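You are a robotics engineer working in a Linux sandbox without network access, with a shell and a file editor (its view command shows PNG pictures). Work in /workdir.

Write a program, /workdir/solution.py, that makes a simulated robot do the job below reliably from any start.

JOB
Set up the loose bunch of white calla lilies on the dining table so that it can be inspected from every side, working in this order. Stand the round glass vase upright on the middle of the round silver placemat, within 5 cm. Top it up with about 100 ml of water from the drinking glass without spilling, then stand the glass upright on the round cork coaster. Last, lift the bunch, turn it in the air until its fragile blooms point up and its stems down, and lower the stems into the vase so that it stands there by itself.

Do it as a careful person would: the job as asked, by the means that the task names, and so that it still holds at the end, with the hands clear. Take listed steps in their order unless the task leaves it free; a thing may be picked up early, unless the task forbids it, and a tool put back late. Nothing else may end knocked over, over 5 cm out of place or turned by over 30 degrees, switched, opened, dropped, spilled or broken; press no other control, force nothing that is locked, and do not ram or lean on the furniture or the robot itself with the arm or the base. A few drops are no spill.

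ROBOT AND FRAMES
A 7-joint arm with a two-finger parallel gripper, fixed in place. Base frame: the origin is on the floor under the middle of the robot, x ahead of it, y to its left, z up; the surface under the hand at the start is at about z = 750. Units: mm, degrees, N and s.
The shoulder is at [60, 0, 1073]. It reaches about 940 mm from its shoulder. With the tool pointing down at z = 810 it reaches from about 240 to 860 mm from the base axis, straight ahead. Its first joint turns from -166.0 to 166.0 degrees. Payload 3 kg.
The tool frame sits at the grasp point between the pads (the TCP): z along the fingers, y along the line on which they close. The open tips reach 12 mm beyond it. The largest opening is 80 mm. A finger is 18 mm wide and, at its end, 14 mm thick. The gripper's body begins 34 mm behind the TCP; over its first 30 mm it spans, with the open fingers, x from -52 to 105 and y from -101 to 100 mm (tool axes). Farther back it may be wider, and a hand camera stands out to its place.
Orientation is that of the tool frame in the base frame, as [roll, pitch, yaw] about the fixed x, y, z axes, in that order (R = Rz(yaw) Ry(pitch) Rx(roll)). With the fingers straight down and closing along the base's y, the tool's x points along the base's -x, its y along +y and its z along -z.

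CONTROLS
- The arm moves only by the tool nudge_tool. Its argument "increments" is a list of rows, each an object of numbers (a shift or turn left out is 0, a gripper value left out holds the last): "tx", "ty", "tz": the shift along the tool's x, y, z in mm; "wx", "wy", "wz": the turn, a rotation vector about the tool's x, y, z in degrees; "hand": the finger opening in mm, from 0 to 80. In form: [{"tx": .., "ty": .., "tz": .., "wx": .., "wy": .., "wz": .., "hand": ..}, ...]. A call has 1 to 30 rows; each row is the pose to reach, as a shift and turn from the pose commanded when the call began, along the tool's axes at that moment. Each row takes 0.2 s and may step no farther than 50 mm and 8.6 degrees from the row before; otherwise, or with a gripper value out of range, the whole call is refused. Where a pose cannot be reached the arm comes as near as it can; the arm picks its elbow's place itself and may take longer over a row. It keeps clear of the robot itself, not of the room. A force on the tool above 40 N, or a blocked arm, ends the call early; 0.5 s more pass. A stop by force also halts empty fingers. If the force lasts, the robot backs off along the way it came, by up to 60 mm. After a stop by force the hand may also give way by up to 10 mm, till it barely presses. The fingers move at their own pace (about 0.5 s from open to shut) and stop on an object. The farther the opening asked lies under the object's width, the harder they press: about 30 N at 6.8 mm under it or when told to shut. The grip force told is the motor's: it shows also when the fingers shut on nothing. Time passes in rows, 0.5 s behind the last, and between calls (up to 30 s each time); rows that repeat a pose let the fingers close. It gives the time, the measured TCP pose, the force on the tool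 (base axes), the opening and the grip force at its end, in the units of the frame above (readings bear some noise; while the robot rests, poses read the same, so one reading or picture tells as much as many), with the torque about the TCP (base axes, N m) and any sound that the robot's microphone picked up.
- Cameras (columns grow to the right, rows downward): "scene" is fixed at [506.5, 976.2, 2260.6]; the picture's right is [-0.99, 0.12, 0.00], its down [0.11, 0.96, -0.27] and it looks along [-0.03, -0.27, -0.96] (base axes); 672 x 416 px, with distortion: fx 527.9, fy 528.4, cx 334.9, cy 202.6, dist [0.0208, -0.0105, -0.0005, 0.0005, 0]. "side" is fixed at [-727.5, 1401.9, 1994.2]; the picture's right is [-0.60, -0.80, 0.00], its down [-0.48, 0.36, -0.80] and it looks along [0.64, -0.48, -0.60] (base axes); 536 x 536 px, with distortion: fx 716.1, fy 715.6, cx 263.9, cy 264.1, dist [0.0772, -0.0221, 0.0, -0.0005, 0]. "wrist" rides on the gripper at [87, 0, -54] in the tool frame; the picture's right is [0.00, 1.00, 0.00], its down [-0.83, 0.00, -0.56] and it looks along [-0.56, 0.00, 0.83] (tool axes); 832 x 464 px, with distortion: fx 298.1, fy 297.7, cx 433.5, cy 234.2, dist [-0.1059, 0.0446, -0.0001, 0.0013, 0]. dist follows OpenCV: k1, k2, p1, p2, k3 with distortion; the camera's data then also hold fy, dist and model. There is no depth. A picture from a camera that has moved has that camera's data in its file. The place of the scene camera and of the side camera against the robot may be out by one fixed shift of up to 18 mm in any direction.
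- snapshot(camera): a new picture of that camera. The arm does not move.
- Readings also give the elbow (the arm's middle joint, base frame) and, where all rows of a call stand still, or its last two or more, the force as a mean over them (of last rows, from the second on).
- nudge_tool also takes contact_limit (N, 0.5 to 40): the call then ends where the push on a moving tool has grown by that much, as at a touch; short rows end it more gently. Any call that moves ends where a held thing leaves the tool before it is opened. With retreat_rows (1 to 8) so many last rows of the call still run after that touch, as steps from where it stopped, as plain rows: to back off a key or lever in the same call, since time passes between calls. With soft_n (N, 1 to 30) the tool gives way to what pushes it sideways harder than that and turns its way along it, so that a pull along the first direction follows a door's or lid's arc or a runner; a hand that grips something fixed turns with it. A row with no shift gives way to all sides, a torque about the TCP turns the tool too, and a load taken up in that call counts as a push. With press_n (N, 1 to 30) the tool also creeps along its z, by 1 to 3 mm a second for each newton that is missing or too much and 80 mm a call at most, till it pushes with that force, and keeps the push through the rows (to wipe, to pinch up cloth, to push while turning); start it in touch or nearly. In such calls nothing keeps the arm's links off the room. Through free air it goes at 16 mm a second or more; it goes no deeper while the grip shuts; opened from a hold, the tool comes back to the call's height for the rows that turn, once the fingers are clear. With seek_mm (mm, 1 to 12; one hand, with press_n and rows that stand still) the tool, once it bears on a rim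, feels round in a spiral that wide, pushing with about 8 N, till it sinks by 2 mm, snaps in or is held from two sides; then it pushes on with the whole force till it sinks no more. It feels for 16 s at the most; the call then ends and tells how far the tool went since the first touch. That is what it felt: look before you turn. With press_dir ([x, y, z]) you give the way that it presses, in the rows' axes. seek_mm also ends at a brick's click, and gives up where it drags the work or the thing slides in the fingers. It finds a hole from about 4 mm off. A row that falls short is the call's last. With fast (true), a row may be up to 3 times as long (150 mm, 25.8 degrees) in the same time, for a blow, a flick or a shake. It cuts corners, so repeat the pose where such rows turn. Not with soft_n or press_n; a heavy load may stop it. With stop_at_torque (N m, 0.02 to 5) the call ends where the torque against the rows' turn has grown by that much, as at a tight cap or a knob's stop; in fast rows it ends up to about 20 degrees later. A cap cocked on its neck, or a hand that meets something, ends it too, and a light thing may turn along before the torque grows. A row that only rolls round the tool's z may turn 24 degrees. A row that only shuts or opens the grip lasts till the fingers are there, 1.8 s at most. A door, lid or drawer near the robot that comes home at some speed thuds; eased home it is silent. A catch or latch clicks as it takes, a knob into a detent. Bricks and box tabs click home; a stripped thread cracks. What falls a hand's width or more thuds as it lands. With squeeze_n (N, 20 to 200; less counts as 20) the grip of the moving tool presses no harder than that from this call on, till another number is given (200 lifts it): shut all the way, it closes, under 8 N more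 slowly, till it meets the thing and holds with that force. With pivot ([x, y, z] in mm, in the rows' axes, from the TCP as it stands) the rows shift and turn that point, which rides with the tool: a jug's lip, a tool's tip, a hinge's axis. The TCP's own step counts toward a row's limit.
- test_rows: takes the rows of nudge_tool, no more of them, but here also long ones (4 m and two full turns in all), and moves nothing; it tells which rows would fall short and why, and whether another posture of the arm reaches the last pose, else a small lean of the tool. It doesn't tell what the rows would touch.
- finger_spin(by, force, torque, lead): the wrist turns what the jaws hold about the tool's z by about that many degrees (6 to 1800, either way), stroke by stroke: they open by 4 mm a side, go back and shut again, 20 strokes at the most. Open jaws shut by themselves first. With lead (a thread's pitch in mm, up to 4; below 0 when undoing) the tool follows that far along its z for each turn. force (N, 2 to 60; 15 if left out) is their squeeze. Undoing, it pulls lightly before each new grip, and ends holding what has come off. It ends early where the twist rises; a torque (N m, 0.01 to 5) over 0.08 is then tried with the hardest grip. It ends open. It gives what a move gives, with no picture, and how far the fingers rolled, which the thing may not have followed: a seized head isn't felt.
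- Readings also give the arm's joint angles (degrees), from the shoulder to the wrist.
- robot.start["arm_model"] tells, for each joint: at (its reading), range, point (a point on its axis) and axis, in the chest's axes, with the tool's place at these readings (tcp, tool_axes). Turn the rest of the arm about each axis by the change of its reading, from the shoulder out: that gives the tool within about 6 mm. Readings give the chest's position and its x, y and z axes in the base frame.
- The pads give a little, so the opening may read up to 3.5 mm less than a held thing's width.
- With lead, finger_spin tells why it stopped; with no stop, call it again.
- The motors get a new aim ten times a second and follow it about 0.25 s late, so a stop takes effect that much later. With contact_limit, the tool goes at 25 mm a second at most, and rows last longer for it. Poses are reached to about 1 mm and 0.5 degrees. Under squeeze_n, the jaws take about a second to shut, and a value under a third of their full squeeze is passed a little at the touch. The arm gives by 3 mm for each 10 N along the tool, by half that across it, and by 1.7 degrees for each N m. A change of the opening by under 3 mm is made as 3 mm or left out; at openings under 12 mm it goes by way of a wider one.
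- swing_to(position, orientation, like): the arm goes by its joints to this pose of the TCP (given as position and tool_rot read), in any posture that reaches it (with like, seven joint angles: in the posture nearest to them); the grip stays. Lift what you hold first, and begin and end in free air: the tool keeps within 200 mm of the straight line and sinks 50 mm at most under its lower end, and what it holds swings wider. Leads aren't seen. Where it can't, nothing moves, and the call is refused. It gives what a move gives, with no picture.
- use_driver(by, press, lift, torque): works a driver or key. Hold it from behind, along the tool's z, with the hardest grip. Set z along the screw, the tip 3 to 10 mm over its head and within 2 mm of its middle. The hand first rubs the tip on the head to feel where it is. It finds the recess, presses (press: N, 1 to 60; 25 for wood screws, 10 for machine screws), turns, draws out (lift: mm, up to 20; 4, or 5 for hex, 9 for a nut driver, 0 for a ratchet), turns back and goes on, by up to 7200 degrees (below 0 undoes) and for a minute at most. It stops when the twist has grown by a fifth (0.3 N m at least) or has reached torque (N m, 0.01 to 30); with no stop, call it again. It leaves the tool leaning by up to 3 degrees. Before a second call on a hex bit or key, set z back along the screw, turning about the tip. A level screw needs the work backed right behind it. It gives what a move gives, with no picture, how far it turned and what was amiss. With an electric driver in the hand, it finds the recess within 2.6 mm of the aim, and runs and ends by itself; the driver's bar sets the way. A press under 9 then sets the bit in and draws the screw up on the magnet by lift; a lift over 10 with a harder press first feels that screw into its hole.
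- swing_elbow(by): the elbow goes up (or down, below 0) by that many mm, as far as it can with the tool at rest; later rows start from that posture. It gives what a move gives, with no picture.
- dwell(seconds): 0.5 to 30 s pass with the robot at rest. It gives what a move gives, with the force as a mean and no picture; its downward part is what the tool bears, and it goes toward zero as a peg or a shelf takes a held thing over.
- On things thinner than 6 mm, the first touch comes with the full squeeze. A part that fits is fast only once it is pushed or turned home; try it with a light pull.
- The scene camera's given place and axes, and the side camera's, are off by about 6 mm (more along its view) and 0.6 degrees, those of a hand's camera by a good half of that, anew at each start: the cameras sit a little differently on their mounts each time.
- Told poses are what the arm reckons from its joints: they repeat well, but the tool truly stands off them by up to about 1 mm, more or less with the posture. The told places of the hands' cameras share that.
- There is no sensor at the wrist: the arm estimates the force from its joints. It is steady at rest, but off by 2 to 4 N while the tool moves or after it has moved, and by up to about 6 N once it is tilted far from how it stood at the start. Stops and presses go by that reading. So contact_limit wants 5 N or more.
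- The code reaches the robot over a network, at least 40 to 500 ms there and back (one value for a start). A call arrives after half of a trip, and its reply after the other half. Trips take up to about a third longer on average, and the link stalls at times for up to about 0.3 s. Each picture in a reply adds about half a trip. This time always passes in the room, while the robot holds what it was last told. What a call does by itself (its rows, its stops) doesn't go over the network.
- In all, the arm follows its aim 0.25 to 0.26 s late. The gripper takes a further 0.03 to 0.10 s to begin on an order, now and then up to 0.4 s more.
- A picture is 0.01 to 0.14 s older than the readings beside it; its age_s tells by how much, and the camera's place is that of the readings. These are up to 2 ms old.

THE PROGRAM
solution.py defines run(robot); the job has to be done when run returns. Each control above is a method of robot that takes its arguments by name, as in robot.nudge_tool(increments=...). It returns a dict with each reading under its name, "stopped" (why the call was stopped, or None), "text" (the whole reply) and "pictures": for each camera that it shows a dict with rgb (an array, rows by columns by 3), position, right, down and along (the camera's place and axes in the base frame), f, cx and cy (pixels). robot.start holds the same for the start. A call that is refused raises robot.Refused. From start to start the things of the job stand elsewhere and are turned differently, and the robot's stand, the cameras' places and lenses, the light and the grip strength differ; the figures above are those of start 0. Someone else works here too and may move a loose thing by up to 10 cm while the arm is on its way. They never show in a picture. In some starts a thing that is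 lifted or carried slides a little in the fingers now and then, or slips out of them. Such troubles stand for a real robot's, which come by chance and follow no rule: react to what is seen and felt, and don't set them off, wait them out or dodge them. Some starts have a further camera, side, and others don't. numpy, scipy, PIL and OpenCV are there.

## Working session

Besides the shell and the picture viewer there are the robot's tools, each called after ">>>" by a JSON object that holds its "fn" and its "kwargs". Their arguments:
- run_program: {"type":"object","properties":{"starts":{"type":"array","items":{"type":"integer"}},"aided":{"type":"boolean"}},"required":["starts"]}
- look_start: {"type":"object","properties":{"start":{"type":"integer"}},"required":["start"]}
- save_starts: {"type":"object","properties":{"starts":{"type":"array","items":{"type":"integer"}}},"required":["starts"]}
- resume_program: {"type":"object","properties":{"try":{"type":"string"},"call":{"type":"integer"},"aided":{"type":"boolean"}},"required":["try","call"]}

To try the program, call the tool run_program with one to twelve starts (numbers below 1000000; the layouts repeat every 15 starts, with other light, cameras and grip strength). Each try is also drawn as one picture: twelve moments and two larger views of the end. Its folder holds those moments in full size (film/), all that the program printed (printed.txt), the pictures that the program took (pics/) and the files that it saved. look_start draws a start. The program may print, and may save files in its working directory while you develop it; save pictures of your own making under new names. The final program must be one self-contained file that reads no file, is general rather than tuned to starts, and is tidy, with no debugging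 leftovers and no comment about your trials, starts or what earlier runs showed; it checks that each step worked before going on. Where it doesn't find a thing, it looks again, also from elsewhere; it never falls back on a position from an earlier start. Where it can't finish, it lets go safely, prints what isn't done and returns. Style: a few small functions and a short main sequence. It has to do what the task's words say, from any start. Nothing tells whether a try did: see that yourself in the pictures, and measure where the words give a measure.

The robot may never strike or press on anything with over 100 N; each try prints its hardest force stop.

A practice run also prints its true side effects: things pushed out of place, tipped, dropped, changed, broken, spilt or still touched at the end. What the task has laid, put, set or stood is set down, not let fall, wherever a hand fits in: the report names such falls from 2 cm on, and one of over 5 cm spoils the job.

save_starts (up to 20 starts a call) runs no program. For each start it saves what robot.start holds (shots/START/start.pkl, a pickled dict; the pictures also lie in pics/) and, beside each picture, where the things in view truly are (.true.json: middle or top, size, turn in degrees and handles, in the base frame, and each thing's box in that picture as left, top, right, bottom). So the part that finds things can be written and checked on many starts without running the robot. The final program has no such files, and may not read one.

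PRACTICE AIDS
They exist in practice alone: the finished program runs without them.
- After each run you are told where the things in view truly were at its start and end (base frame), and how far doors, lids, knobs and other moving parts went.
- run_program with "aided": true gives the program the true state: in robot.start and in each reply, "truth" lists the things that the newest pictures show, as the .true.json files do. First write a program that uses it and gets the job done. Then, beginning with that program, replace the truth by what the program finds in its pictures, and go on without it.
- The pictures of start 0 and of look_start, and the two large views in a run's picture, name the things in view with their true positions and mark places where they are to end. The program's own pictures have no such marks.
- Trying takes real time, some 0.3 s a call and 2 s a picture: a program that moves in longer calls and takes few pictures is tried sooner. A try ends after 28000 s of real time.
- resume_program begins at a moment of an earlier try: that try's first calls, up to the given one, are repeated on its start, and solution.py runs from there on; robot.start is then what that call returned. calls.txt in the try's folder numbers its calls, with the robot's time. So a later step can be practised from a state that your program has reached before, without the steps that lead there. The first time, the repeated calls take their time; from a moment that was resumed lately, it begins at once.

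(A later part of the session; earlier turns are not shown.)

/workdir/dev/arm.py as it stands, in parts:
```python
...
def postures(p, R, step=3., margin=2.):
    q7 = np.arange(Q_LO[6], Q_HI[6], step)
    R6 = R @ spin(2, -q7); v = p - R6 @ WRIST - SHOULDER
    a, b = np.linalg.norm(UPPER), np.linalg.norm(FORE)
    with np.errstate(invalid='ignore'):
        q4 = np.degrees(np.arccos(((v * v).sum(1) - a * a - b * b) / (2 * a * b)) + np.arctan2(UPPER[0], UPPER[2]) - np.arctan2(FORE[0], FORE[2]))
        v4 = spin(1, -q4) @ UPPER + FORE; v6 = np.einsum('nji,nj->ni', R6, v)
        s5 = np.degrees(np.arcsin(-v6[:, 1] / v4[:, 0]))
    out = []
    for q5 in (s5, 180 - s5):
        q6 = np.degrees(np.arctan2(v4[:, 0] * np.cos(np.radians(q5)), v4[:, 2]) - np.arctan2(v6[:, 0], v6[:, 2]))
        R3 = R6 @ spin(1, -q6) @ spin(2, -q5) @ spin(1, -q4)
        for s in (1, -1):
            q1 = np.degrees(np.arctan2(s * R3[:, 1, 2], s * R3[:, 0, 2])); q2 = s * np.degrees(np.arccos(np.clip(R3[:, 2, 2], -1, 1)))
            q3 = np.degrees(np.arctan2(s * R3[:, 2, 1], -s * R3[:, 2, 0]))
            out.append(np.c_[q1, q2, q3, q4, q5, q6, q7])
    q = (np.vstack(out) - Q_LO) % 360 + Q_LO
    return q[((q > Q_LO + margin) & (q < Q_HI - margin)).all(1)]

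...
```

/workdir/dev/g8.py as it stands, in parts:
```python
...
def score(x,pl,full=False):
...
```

View /workdir/dev/m.png

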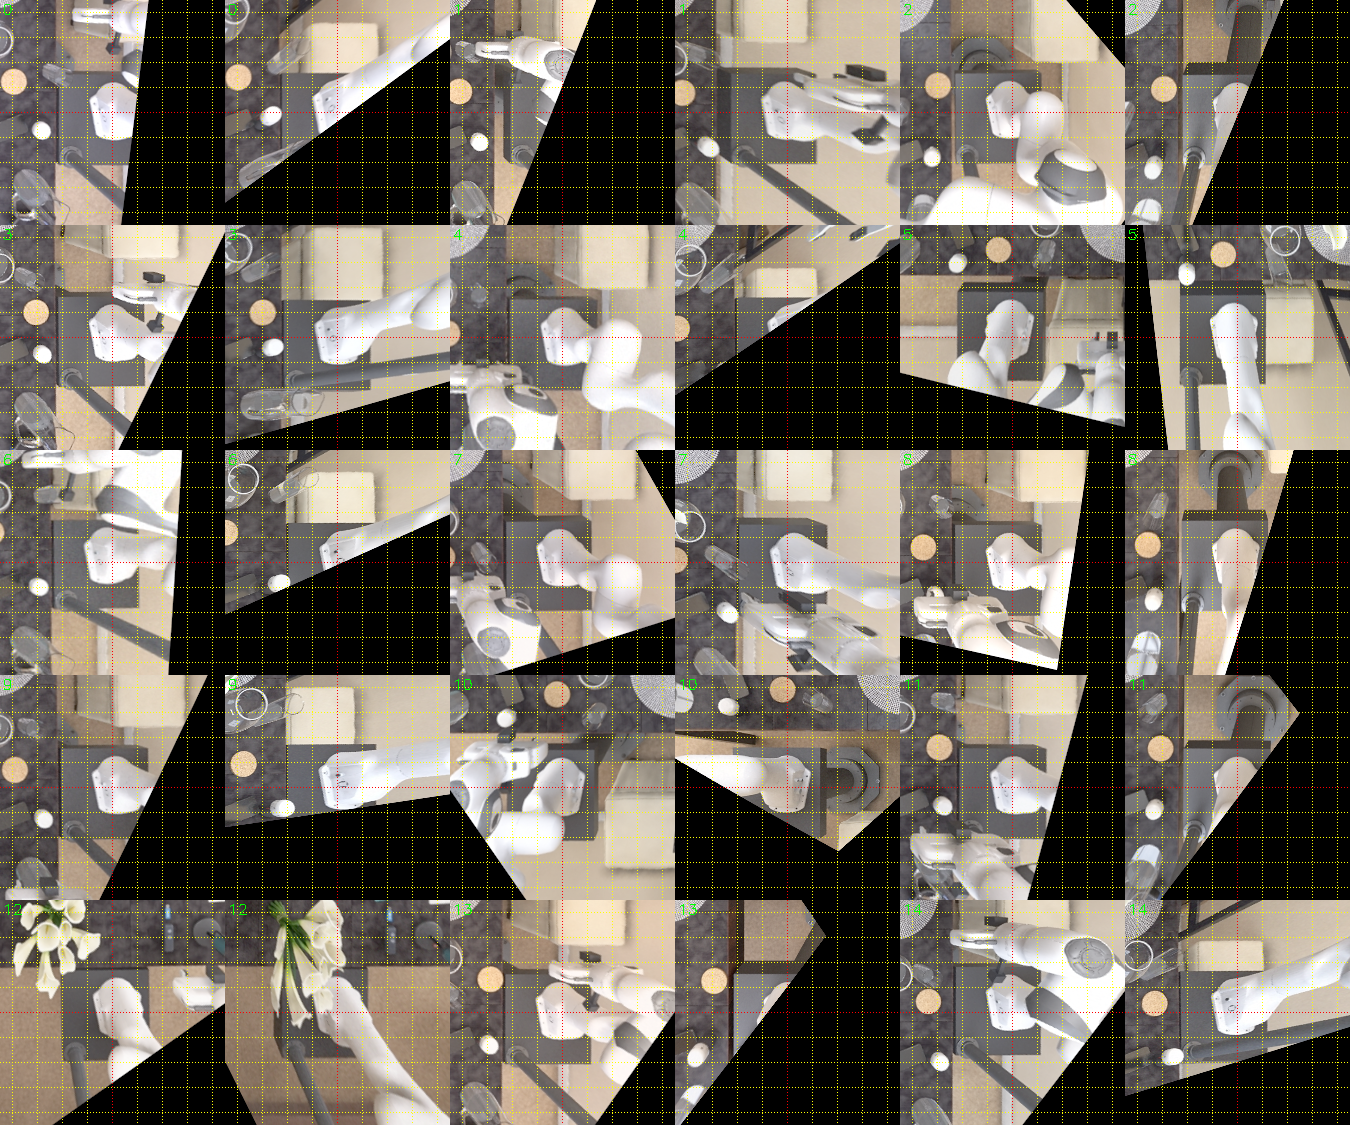

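```bash
mkdir -p /workdir/src; cd /workdir; cat > src/a_geometry.py <<'EOF'
"""Stand the vase on the mat, pour 100 ml into it, put the glass on the coaster, set the lilies in the vase.

Lengths are in mm and angles in degrees. A pose is a 4 x 4 matrix in the base frame; the pose of a
thing lies in the middle of its foot. Most functions take whole arrays of poses, postures or points.
"""
import warnings

import cv2
import numpy as np
from scipy import ndimage
from scipy.spatial.transform import Rotation

TABLE = 750.
POUR_ML = 100.
UP = np.array([0., 0., 1.])
norm, inv = np.linalg.norm, np.linalg.inv


class Trouble(Exception):
    """A step did not go as planned."""


# ---------------------------------------------------------------- geometry

def unit(v):
    return v / (norm(v, axis=-1, keepdims=True) + 1e-9)


def heading(az):
    a = np.radians(az)
    return np.stack([np.cos(a), np.sin(a), 0 * a], -1)


def bearing(v):
    return np.degrees(np.arctan2(v[..., 1], v[..., 0]))


def spin(axis, angle):
    """The turn about x, y or z (axis 0, 1 or 2)."""
    c, s = np.cos(np.radians(angle)), np.sin(np.radians(angle))
    i, j = (axis + 1) % 3, (axis + 2) % 3
    R = np.zeros(np.shape(angle) + (3, 3))
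    R[..., axis, axis], R[..., i, i], R[..., j, j], R[..., j, i], R[..., i, j] = 1, c, c, s, -s
    return R


def turn(vector):
    return Rotation.from_rotvec(vector, degrees=True).as_matrix()


def turn_of(R):
    return Rotation.from_matrix(R).as_rotvec(degrees=True)


def tool_axes(az, dip, roll=0.):
    """Fingers along az and dip degrees below level; with no roll the camera is on top."""
    return spin(2, az) @ spin(1, 90 + dip) @ spin(2, 180 + roll)


def frame(position, axes=np.eye(3)):
    T = np.zeros(np.broadcast_shapes(np.shape(position)[:-1], axes.shape[:-2]) + (4, 4))
    T[..., :3, :3], T[..., :3, 3], T[..., 3, 3] = axes, position, 1
    return T


def spot(T):
    return T[..., :3, 3]


def raised(T, height):
    return frame(UP * height) @ T


def apart(A, B):
    """How far two poses are apart, seen from above."""
    return norm((spot(A) - spot(B))[..., :2], axis=-1)


def placed(T, points):
    return points @ np.swapaxes(T[..., :3, :3], -1, -2) + T[..., None, :3, 3]


def between(a, b, n):
    return a + np.linspace(0, 1, n).reshape((n,) + (1,) * np.ndim(a)) * (b - a)


def leg(A, B, step, eased=False):
    """Poses from A on to B, about step mm or step / 4 degrees apart."""
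    shift, twist = spot(B) - spot(A), turn_of(B[:3, :3] @ A[:3, :3].T)
    n = int(min(30, 1 + max(norm(shift), 4 * norm(twist)) / step))
    t = np.arange(1, n + 1)[:, None] / n
    t = t * t * (3 - 2 * t) if eased else t
    return frame(spot(A) + t * shift, turn(t * twist) @ A[:3, :3])


def path_along(way, step=40):
    return np.concatenate([[way[0]]] + [leg(A, B, step) for A, B in zip(way, way[1:])])


def grid(centre, reach, step):
    axes = [c + s * np.arange(-round(r / s), round(r / s) + 1) for c, r, s in np.broadcast(centre, reach, step)]
    return np.stack(np.meshgrid(*axes, indexing='ij'), -1).reshape(-1, len(axes))


def box(x, y, z, step=17.):
    """Points on the faces of a box."""
    axes = [np.linspace(a, b, 1 + int(np.ceil((b - a) / step))) for a, b in (x, y, z)]
    points = np.stack(np.meshgrid(*axes, indexing='ij'), -1)
    outer = np.ones(points.shape[:3], bool)
    outer[1:-1, 1:-1, 1:-1] = False
    return points[outer]


def ring(radius, height, n=60):
    """Points of a level circle about the origin."""
    return np.asarray(radius)[..., None, None] * heading(np.arange(n) * 360 / n) + np.asarray(height)[..., None, None] * UP


def to_post(points, foot, radius, height):
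    """Distance from points to an upright cylinder."""
    d = points - foot
    return np.hypot(np.maximum(np.hypot(d[..., 0], d[..., 1]) - radius, 0), np.maximum(d[..., 2] - height, 0))


# ---------------------------------------------------------------- the arm's shape and joints

SHOULDER = np.array([60., 0., 1073.])
MAST = np.array([-160., 170., TABLE])
UPPER_ARM, FOREARM, WRIST = np.array([[82.5, 0, 316], [-82.5, 0, 384], [-88, 0, 207]])
LOWEST, HIGHEST = np.array([[-164., -99, -164, 6, -164, -33, -209], [164, 99, 164, 174, 164, 179, 119]])
JOINT_AXES = [2, 1, 2, 1, 2, 1, 2]
EYE = frame([86.4, 0, -53.1], np.array([[0, 1, 0], [-0.8265, 0, -0.563], [-0.563, 0, 0.8265]]).T)

# Balls (x, y, z, radius) that cover the upper arm, the forearm and the wrist, each in its link's frame.
BALLS = [np.array(balls, float) for balls in (
    [[-82.5, 0, -z, 62] for z in (0, 70, 140)] + [[0, y, 0, 58] for y in (-60, 0, 60)],
    [[0, 0, -z, 60] for z in (340, 280, 220)] + [[0, y, -z, 42] for y, z in ((50, 180), (70, 140), (85, 100), (90, 60))]
    + [[0, y, 0, 52] for y in (0, 40, 82)],
    [[-88, 0, z, 48] for z in (-45, -10, 25, 60)] + [[-45, 0, 0, 45]])]
RADII = np.concatenate(BALLS)[:, 3]
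HAND = np.vstack([
    box((-17, 17), (-101, 101), (-34.1, -34)), box((-27, 27), (-101, 101), (-100, -99.9), 27),
    box((-22, 22), (-101, 101), (-67.1, -67), 44), box((-52, -22), (-17, 17), (-82, -46), 36),
    box((78, 110), (-13, 13), (-86, -52), 34), box((-32, 32), (-95, 105), (-145, -110), 66),
    ring(46, -110, 12), ring(46, -150, 12)])


def fingers(gap):
    finger = np.vstack([box((-9, 9), (0, 14), (-7, 12), 19), box((-10, 10), (11, 26), (-34, -14), 20)]) + [0, gap / 2, 0]
    return np.vstack([finger, finger * [1, -1, 1]])


def links(q):
    """The axes of the seven links, and the places of elbow, wrist and TCP."""
    axes = [spin(2, q[..., 0])]
    for i in range(1, 7):
        axes.append(axes[-1] @ spin(JOINT_AXES[i], q[..., i]))
    elbow = SHOULDER + axes[2] @ UPPER_ARM
    wrist = elbow + axes[3] @ FOREARM
    return axes, elbow, wrist, wrist + axes[5] @ WRIST


def tool_pose(q):
    axes, _, _, tcp = links(q)
    return frame(tcp, axes[6])


def arm_balls(q):
    axes, elbow, wrist, _ = links(q)
    frames = frame(elbow, axes[2]), frame(wrist, axes[4]), frame(wrist, axes[5])
    return np.concatenate([placed(T, balls[:, :3]) for T, balls in zip(frames, BALLS)], -2)


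def postures(T, step=6.):
    """All postures that reach a pose, for every step degrees of the last joint."""
    q7 = np.arange(LOWEST[6], HIGHEST[6], step)
    R6 = T[:3, :3] @ spin(2, -q7)
    v = spot(T) - R6 @ WRIST - SHOULDER
    a, b = norm(UPPER_ARM), norm(FOREARM)
    offset = np.arctan2(UPPER_ARM[0], UPPER_ARM[2]) - np.arctan2(FOREARM[0], FOREARM[2])
    q4 = np.degrees(np.arccos(((v * v).sum(1) - a * a - b * b) / (2 * a * b)) + offset)
    v4, v6 = spin(1, -q4) @ UPPER_ARM + FOREARM, np.einsum('nji,nj->ni', R6, v)
    side = np.degrees(np.arcsin(-v6[:, 1] / v4[:, 0]))
    found = []
    for q5 in (side, 180 - side):
        q6 = np.degrees(np.arctan2(v4[:, 0] * np.cos(np.radians(q5)), v4[:, 2]) - np.arctan2(v6[:, 0], v6[:, 2]))
        R3 = R6 @ spin(1, -q6) @ spin(2, -q5) @ spin(1, -q4)
        for s in (1, -1):
            q1, q3 = bearing(s * R3[:, :, 2]), bearing(s * R3[:, 2] * [-1, 1, 1])
            found.append(np.c_[q1, s * np.degrees(np.arccos(R3[:, 2, 2])), q3, q4, q5, q6, q7])
    q = (np.vstack(found) - LOWEST) % 360 + LOWEST
    return q[((q > LOWEST) & (q < HIGHEST)).all(1)]


def track(q, path):
    """The postures that the arm takes along a path when it begins in q, and its worst miss."""
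    taken, worst = [], 0
    for T in path:
        for last in (False, False, False, True):
            axes, elbow, wrist, tcp = links(q)
            D = T[:3, :3] @ np.swapaxes(axes[6], -1, -2)
            miss = np.concatenate([(spot(T) - tcp) / 300, (D - np.swapaxes(D, -1, -2))[..., [2, 0, 1], [1, 2, 0]] / 2], -1)
            if not last:
                joints = np.stack([R[..., k] for R, k in zip(axes, JOINT_AXES)], -2)
                levers = np.stack([tcp - p for p in [SHOULDER] * 3 + [elbow, wrist, wrist, tcp]], -2)
                J = np.concatenate([np.cross(joints, levers) / 300, joints], -1)
                dq = np.degrees(J @ np.linalg.solve(np.swapaxes(J, -1, -2) @ J + 3e-4 * np.eye(6), miss[..., None]))[..., 0]
                q = np.clip(q + dq / np.maximum(1, np.abs(dq).max(-1, keepdims=True) / 12), LOWEST, HIGHEST)
        taken.append(q)
        worst = np.maximum(worst, 300 * norm(miss, axis=-1))
    return np.stack(taken, -2), worst
EOF
cat > src/b_things.py <<'EOF'


# ---------------------------------------------------------------- the shapes of the things

MAT_RADIUS, MAT_TOP = 193., 2.
COASTER_RADIUS, COASTER_TOP = 50., 6.
VASE_RADIUS, VASE_MIDDLE, VASE_TOP, VASE_FLOOR, VASE_RIM = 76., 55., 109., 7., 51.
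GLASS_RADIUS, GLASS_TOP, GLASS_FLOOR = 36., 110., 8.


def glass_bore(height):
    return 29.6 + 0.041 * height


def water_up_to(level):
    """The ml that the upright glass holds up to this height."""
    return np.pi * glass_bore((level + GLASS_FLOOR) / 2) ** 2 * (level - GLASS_FLOOR) / 1000


def tilt_that_keeps(ml):
    """The tilt at which so much water stays in the glass."""
    cells = grid([0, 0, 54.5], [35, 35, 55], 1)
    cells = cells[(norm(cells[:, :2], axis=1) < glass_bore(cells[:, 2])) & (cells[:, 2] > GLASS_FLOOR) & (cells[:, 2] < GLASS_TOP)]
    drains_at = np.degrees(np.arctan2(GLASS_TOP - cells[:, 2], glass_bore(GLASS_TOP) - cells[:, 0]))
    return np.quantile(drains_at, np.clip(1 - 1000 * ml / len(cells), 0, 1))


# The tied bunch, standing on its stems. For each flower: three points of the stem, then six of the bloom's rim.
FLOWERS = np.array([
    [13, -6, 62, 35, -15, 106, 70, -32, 127, 179, -42, 211, 127, -87, 221, 134, -123, 184, 159, -118, 141, 196, -75, 153, 165, -42, 172],
    [13, 2, 62, 42, 2, 110, 95, 5, 159, 134, 45, 258, 91, 10, 251, 136, -27, 252, 125, -20, 219, 198, 0, 269, 182, 37, 278],
    [10, 10, 62, 29, 26, 106, 56, 54, 144, 41, 100, 243, 6, 101, 205, 40, 126, 210, 97, 104, 189, 110, 100, 223, 99, 122, 252],
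    [-3, 14, 62, -14, 39, 112, -24, 66, 152, -54, 121, 264, -33, 149, 284, -19, 141, 231, -55, 119, 185, -118, 133, 222, -100, 137, 266],
    [-15, 8, 62, -34, 20, 105, -53, 29, 134, -105, 43, 260, -103, 55, 265, -144, 85, 245, -138, 67, 170, -222, 23, 189, -161, 1, 211],
    [-13, -3, 62, -33, 0, 108, -47, -3, 149, -42, -40, 251, -8, -5, 270, -41, 11, 227, -75, 8, 240, -101, 1, 249, -98, -44, 241],
    [-4, -12, 62, -19, -17, 100, -26, -28, 118, 7, -85, 228, -84, -64, 181, -121, -82, 155, -107, -119, 129, -67, -150, 143, -20, -145, 166],
    [8, -10, 62, 25, -16, 108, 46, -27, 160, 93, 14, 228, 70, -15, 250, 63, -49, 277, 80, -82, 238, 148, -74, 226, 166, -57, 218],
    [3, -4, 62, 7, -8, 110, 22, -20, 165, -15, -9, 262, 1, -35, 230, 38, -43, 220, 57, -14, 227, 57, -8, 249, 34, 24, 247],
    [3, 6, 62, 16, 15, 110, 25, 29, 168, 1, -23, 234, 90, 38, 308, 61, 91, 305, 60, 73, 257, -7, 71, 265, -25, 57, 275],
], float).reshape(10, 9, 3)
STEM_RADIUS = 6.5


def stem_points(n):
    tie, bend, top = FLOWERS[:, 0], FLOWERS[:, 1], FLOWERS[:, 2]
    below = between(tie * [-1.6, -1.6, 0.1], tie * [0.7, 0.7, 0.8], n)
    return np.concatenate([below, between(tie, bend, n), between(bend, top, n)]).reshape(-1, 3)


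def bloom_points(along, across, n):
    """Points so far along the blooms (0 at the stem, 1 at the rim) and so far out from their middles."""
    base, rim = FLOWERS[:, 2:3], FLOWERS[:, 3:]
    middle = rim.mean(1, keepdims=True)
    rim = between(rim, np.roll(rim, 1, 1), n + 1)[:-1]
    points = [base + t * (middle - base) + s * (0.1 + 0.9 * t ** 1.25) * (rim - middle) for t in along for s in across]
    return np.reshape(points, (-1, 3))


class Field:
    """The distance to a cloud of points, looked up in a grid."""

    def __init__(self, points, cell=3., border=90.):
        self.cell, self.corner = cell, points.min(0) - border
        index = np.rint((points - self.corner) / cell).astype(int)
        free = np.ones(index.max(0) + int(border / cell), bool)
        free[tuple(index.T)] = False
        self.table = cell * ndimage.distance_transform_edt(free).astype(np.float32)

    def __call__(self, points):
        index = np.rint((points - self.corner) / self.cell).astype(int)
        near = np.clip(index, 0, np.array(self.table.shape) - 1)
        return self.table[near[..., 0], near[..., 1], near[..., 2]] + self.cell * np.abs(index - near).max(-1)


TO_BLOOMS = Field(bloom_points(np.linspace(0, 1, 45), np.linspace(0, 1, 12), 25))
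TO_STEMS = Field(stem_points(25))
OUTLINES = {
    'vase': np.vstack([ring(r, h, 16) for r, h in ((40, 0), (VASE_RADIUS, VASE_MIDDLE), (54, VASE_TOP))]),
    'glass': np.vstack([ring(r, h, 10) for r, h in ((32, 0), (34, 55), (GLASS_RADIUS, GLASS_TOP))]),
    'bunch': np.vstack([stem_points(2), bloom_points([0.5, 1], [1], 1)])}


def to_thing(name, pose, points):
    """Distance from points to a thing."""
    if name == 'bunch':
        local = (points - spot(pose)) @ pose[:3, :3]
        return np.minimum(TO_BLOOMS(local), TO_STEMS(local) - STEM_RADIUS)
    if name == 'vase':
        local = points - spot(pose)
        return np.maximum(norm(local - UP * VASE_MIDDLE, axis=-1) - VASE_RADIUS, local[..., 2] - VASE_TOP)
    return to_post(points, spot(pose), GLASS_RADIUS, GLASS_TOP)
EOF
cat > src/c_view.py <<'EOF'


# ---------------------------------------------------------------- pictures

def sample(image, uv):
    """The image's values at these pixels; zero outside of it."""
    flat = np.asarray(uv, np.float32).reshape(-1, 2)
    rows = np.vstack([flat, np.zeros((-len(flat) % 1024, 2), np.float32)]).reshape(-1, 1024, 2)
    values = cv2.remap(image, rows, None, cv2.INTER_LINEAR, borderValue=0)
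    return values.reshape((-1,) + image.shape[2:])[:len(flat)].reshape(uv.shape[:-1] + image.shape[2:])


def blurred(image, sigma):
    return cv2.GaussianBlur(image.astype(np.float32), (0, 0), sigma)


def best_fit(score, centre, reach, step, rounds=3):
    """Searches ever finer grids; gives the best parameters and their score."""
    step = np.asarray(step, float)
    for _ in range(rounds):
        candidates = grid(centre, reach, step)
        scores = np.concatenate([score(candidates[k:k + 4000]) for k in range(0, len(candidates), 4000)])
        centre, reach, step = candidates[scores.argmax()], step, step / 3
    return centre, scores.max()


class View:
    """A picture with its camera."""

    def __init__(self, picture, mount=(0, 0, 0)):
        self.rgb = np.asarray(picture['rgb'])
        self.pose = frame(picture['position'], np.array([picture['right'], picture['down'], picture['along']]).T) @ frame(mount)
        self.focus = np.array([picture['f'], picture.get('fy', picture['f'])])
        self.centre = np.array([picture['cx'], picture['cy']])
        self.dist = picture.get('dist', np.zeros(5))

    def project(self, points):
        c = (points - spot(self.pose)) @ self.pose[:3, :3]
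        xy = c[..., :2] / np.maximum(c[..., 2:], 1)
        k1, k2, p1, p2, k3 = self.dist
        r2 = (xy * xy).sum(-1, keepdims=True)
        bent = xy * (1 + r2 * (k1 + r2 * (k2 + r2 * k3)) + 2 * (xy @ [p2, p1])[..., None]) + r2 * [p2, p1]
        return np.where((c[..., 2:] > 1) & (r2 < 4), self.centre + self.focus * bent, -1e4)


def mount_error(picture):
    """How far the wrist camera sits off its told place, judged by the edges of the open pads."""
    view = View(picture)
    view.pose = EYE
    t = np.linspace(0.08, 0.92, 12)[:, None]
    edges = np.vstack([[8.8, 49, -5.6] + t * [0, 0, 15], [8.8, 48.2, -5.6] + t * [-17, 0, 0]])
    edges = np.vstack([edges, edges * [1, -1, 1]])
    outward = np.sign(edges[:, 1:2]) * [0, 1, 0]
    light = np.sqrt(blurred(view.rgb.mean(2), 1))

    def contrast(errors, width):
        points = edges - (errors @ EYE[:3, :3].T)[:, None]
        outside, inside = (sample(light, view.project(points + w * outward)) for w in (width, -width))
        return np.minimum(outside - inside, 6).mean(1)

    rough, _ = best_fit(lambda errors: contrast(errors, 1.5), [0, 0, 0], [12, 14, 22], [1, 1, 2], 1)
    return best_fit(lambda errors: contrast(errors, 0.6), rough, [1.5, 2.4, 4], [0.3, 0.3, 0.5], 2)[0]
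EOF
cat > src/e_arm.py <<'EOF'


# ---------------------------------------------------------------- the robot

class Arm:
    """The robot's controls, in terms of poses."""

    def __init__(self, robot):
        self.robot, self.state = robot, robot.start
        self.mount_errors = []
        self.way_back = []

    @property
    def pose(self):
        return frame(self.state['position'], Rotation.from_euler('xyz', self.state['tool_rot'], degrees=True).as_matrix())

    @property
    def joints(self):
        return np.array(self.state['joint angles'], float)

    @property
    def gap(self):
        return self.state['finger_gap']

    def call(self, control, **arguments):
        try:
            self.state = getattr(self.robot, control)(**arguments)
        except self.robot.Refused as refusal:
            raise Trouble(f'{control} was refused: {refusal}')

    def follow(self, path, **options):
        """Runs through the poses; tells why it was stopped, if it was."""
        for first in range(0, len(path), 30):
            rows = [np.r_[spot(T), turn_of(T[:3, :3])].tolist() for T in inv(self.pose) @ np.array(path[first:first + 30])]
            self.call('nudge_tool', increments=[dict(zip(('tx', 'ty', 'tz', 'wx', 'wy', 'wz'), row)) for row in rows], **options)
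            if self.state['stopped']:
                return self.state['stopped']

    def move(self, *way, step=20, **options):
        for goal in way:
            stopped = self.follow(leg(self.pose, goal, step, eased=True), **options)
            if stopped or norm(spot(self.pose) - spot(goal)) > 8:
                raise Trouble(stopped or 'the hand fell short')

    def lower_to(self, goal):
        """Goes down gently, until the goal or a touch."""
        self.follow(leg(self.pose, goal, 2), contact_limit=7)

    def grip(self, gap):
        if abs(gap - self.gap) > 1.5:
            self.call('nudge_tool', increments=[{'hand': float(gap)}] * 3)

    def swing(self, q):
        """Goes straight through the joint angles, in parts short enough to be foreseeable."""
        for part in between(self.joints, q, 2 + int(np.abs(q - self.joints).max() / 45))[1:]:
            T = tool_pose(part)
            angles = Rotation.from_matrix(T[:3, :3]).as_euler('xyz', degrees=True)
            self.call('swing_to', position=spot(T).tolist(), orientation=angles.tolist(), like=part.tolist())
            if self.state['stopped']:
                raise Trouble(self.state['stopped'])

    def look(self, camera='wrist'):
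        picture = self.robot.snapshot(camera=camera)['pictures'][camera]
        if camera != 'wrist':
            return View(picture)
        if self.gap > 79 and len(self.mount_errors) < 5:
            self.mount_errors.append(mount_error(picture))
        return View(picture, np.median(self.mount_errors, 0))


# ---------------------------------------------------------------- free space

class Room(dict):
    """The poses of the things by their names, and the free space among them."""

    def __init__(self, ahead):
        self.ahead = unit(ahead * [1, 1, 0])
        self.clutter = []

    def free(self, points, without=()):
        """Distance from points to whatever stands on or around the table."""
        distances = [to_post(points, MAST, 30, 2000), 360 + (points - SHOULDER) @ self.ahead]
        distances += [to_thing(name, self[name], points) for name in OUTLINES if name in self and name not in without]
        distances += [to_clutter(points) for to_clutter in self.clutter]
        if 'bunch' not in self:
            distances.append(points[..., 2] - TABLE - 310)
        return np.min(distances, 0)

    def for_arm(self, q):
        """The arm's clearance in each posture; a degree to a joint's end counts as 3 mm."""
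        balls = arm_balls(q)
        around = np.minimum(self.free(balls), balls[..., 2] - TABLE) - RADII
        own = to_post(balls[..., 9:, :], SHOULDER, 105, 80) - RADII[9:]
        return np.min([around.min(-1), own.min(-1), 3 * np.minimum(q - LOWEST, HIGHEST - q).min(-1)], 0)

    def for_hand(self, poses, gap=80, without=(), load=np.zeros((0, 3))):
        """The clearance in each pose of the hand and what it holds."""
        points = placed(poses, np.vstack([HAND, fingers(gap), load]))
        return np.minimum(self.free(points, without), to_post(points, SHOULDER, 105, 80)).min(-1)

    def in_the_air(self, q):
        poses = tool_pose(q)
        return np.min([self.for_arm(q), self.for_hand(poses), placed(poses, HAND)[..., 2].min(-1) - TABLE], 0)

    def rate(self, starts, way, **hand):
        """For each starting posture, the least clearance along a way and the posture at its end."""
        path = path_along(way)
        for_hand = self.for_hand(path, **hand).min()
        if for_hand <= 0 or not len(starts):
            return np.full(len(starts), -1e3), starts
        q, miss = track(starts, path)
        return np.where(miss < 3, np.minimum(self.for_arm(q).min(-1), for_hand), -1e3), q[:, -1]


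def route(room, start, goal):
    """Postures by which the arm gets to the goal through free air, the higher the less room there is; or None."""
    def high(q, share):
        return q + share * np.array([0, -10 - q[1], 0, 90 - q[3], 0, 0, 0])

    needed = min(35, room.in_the_air(np.array([start, goal])).min() - 4)
    detours = [[], *([high((start + goal) / 2, s)] for s in (0.3, 0.6, 1)), *([high(start, s), high(goal, s)] for s in (0.3, 0.6, 1))]
    for detour in detours:
        stops = [start, *detour, goal]
        if room.in_the_air(np.vstack([between(a, b, 25) for a, b in zip(stops, stops[1:])])).min() > needed:
            return stops[1:]


def travel(arm, room, options):
    """Takes the arm to the first of the options (posture, plan) that it can get to, and gives that plan."""
    for q, plan in options[:25]:
        stops = route(room, arm.joints, q)
        if stops:
            for stop in stops:
                arm.swing(stop)
            return plan
    raise Trouble('there is no clear way')


def best_first(arm, rated, enough=30):
    """Orders options (clearance, posture, plan) by their clearance and by how near they are."""
    rated = [option for option in rated if option[0] > 2]
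    rated.sort(key=lambda option: 0.03 * np.abs(option[1] - arm.joints).max() - min(option[0], enough))
    return [option[1:] for option in rated]
EOF
```

```text
(no output)
```

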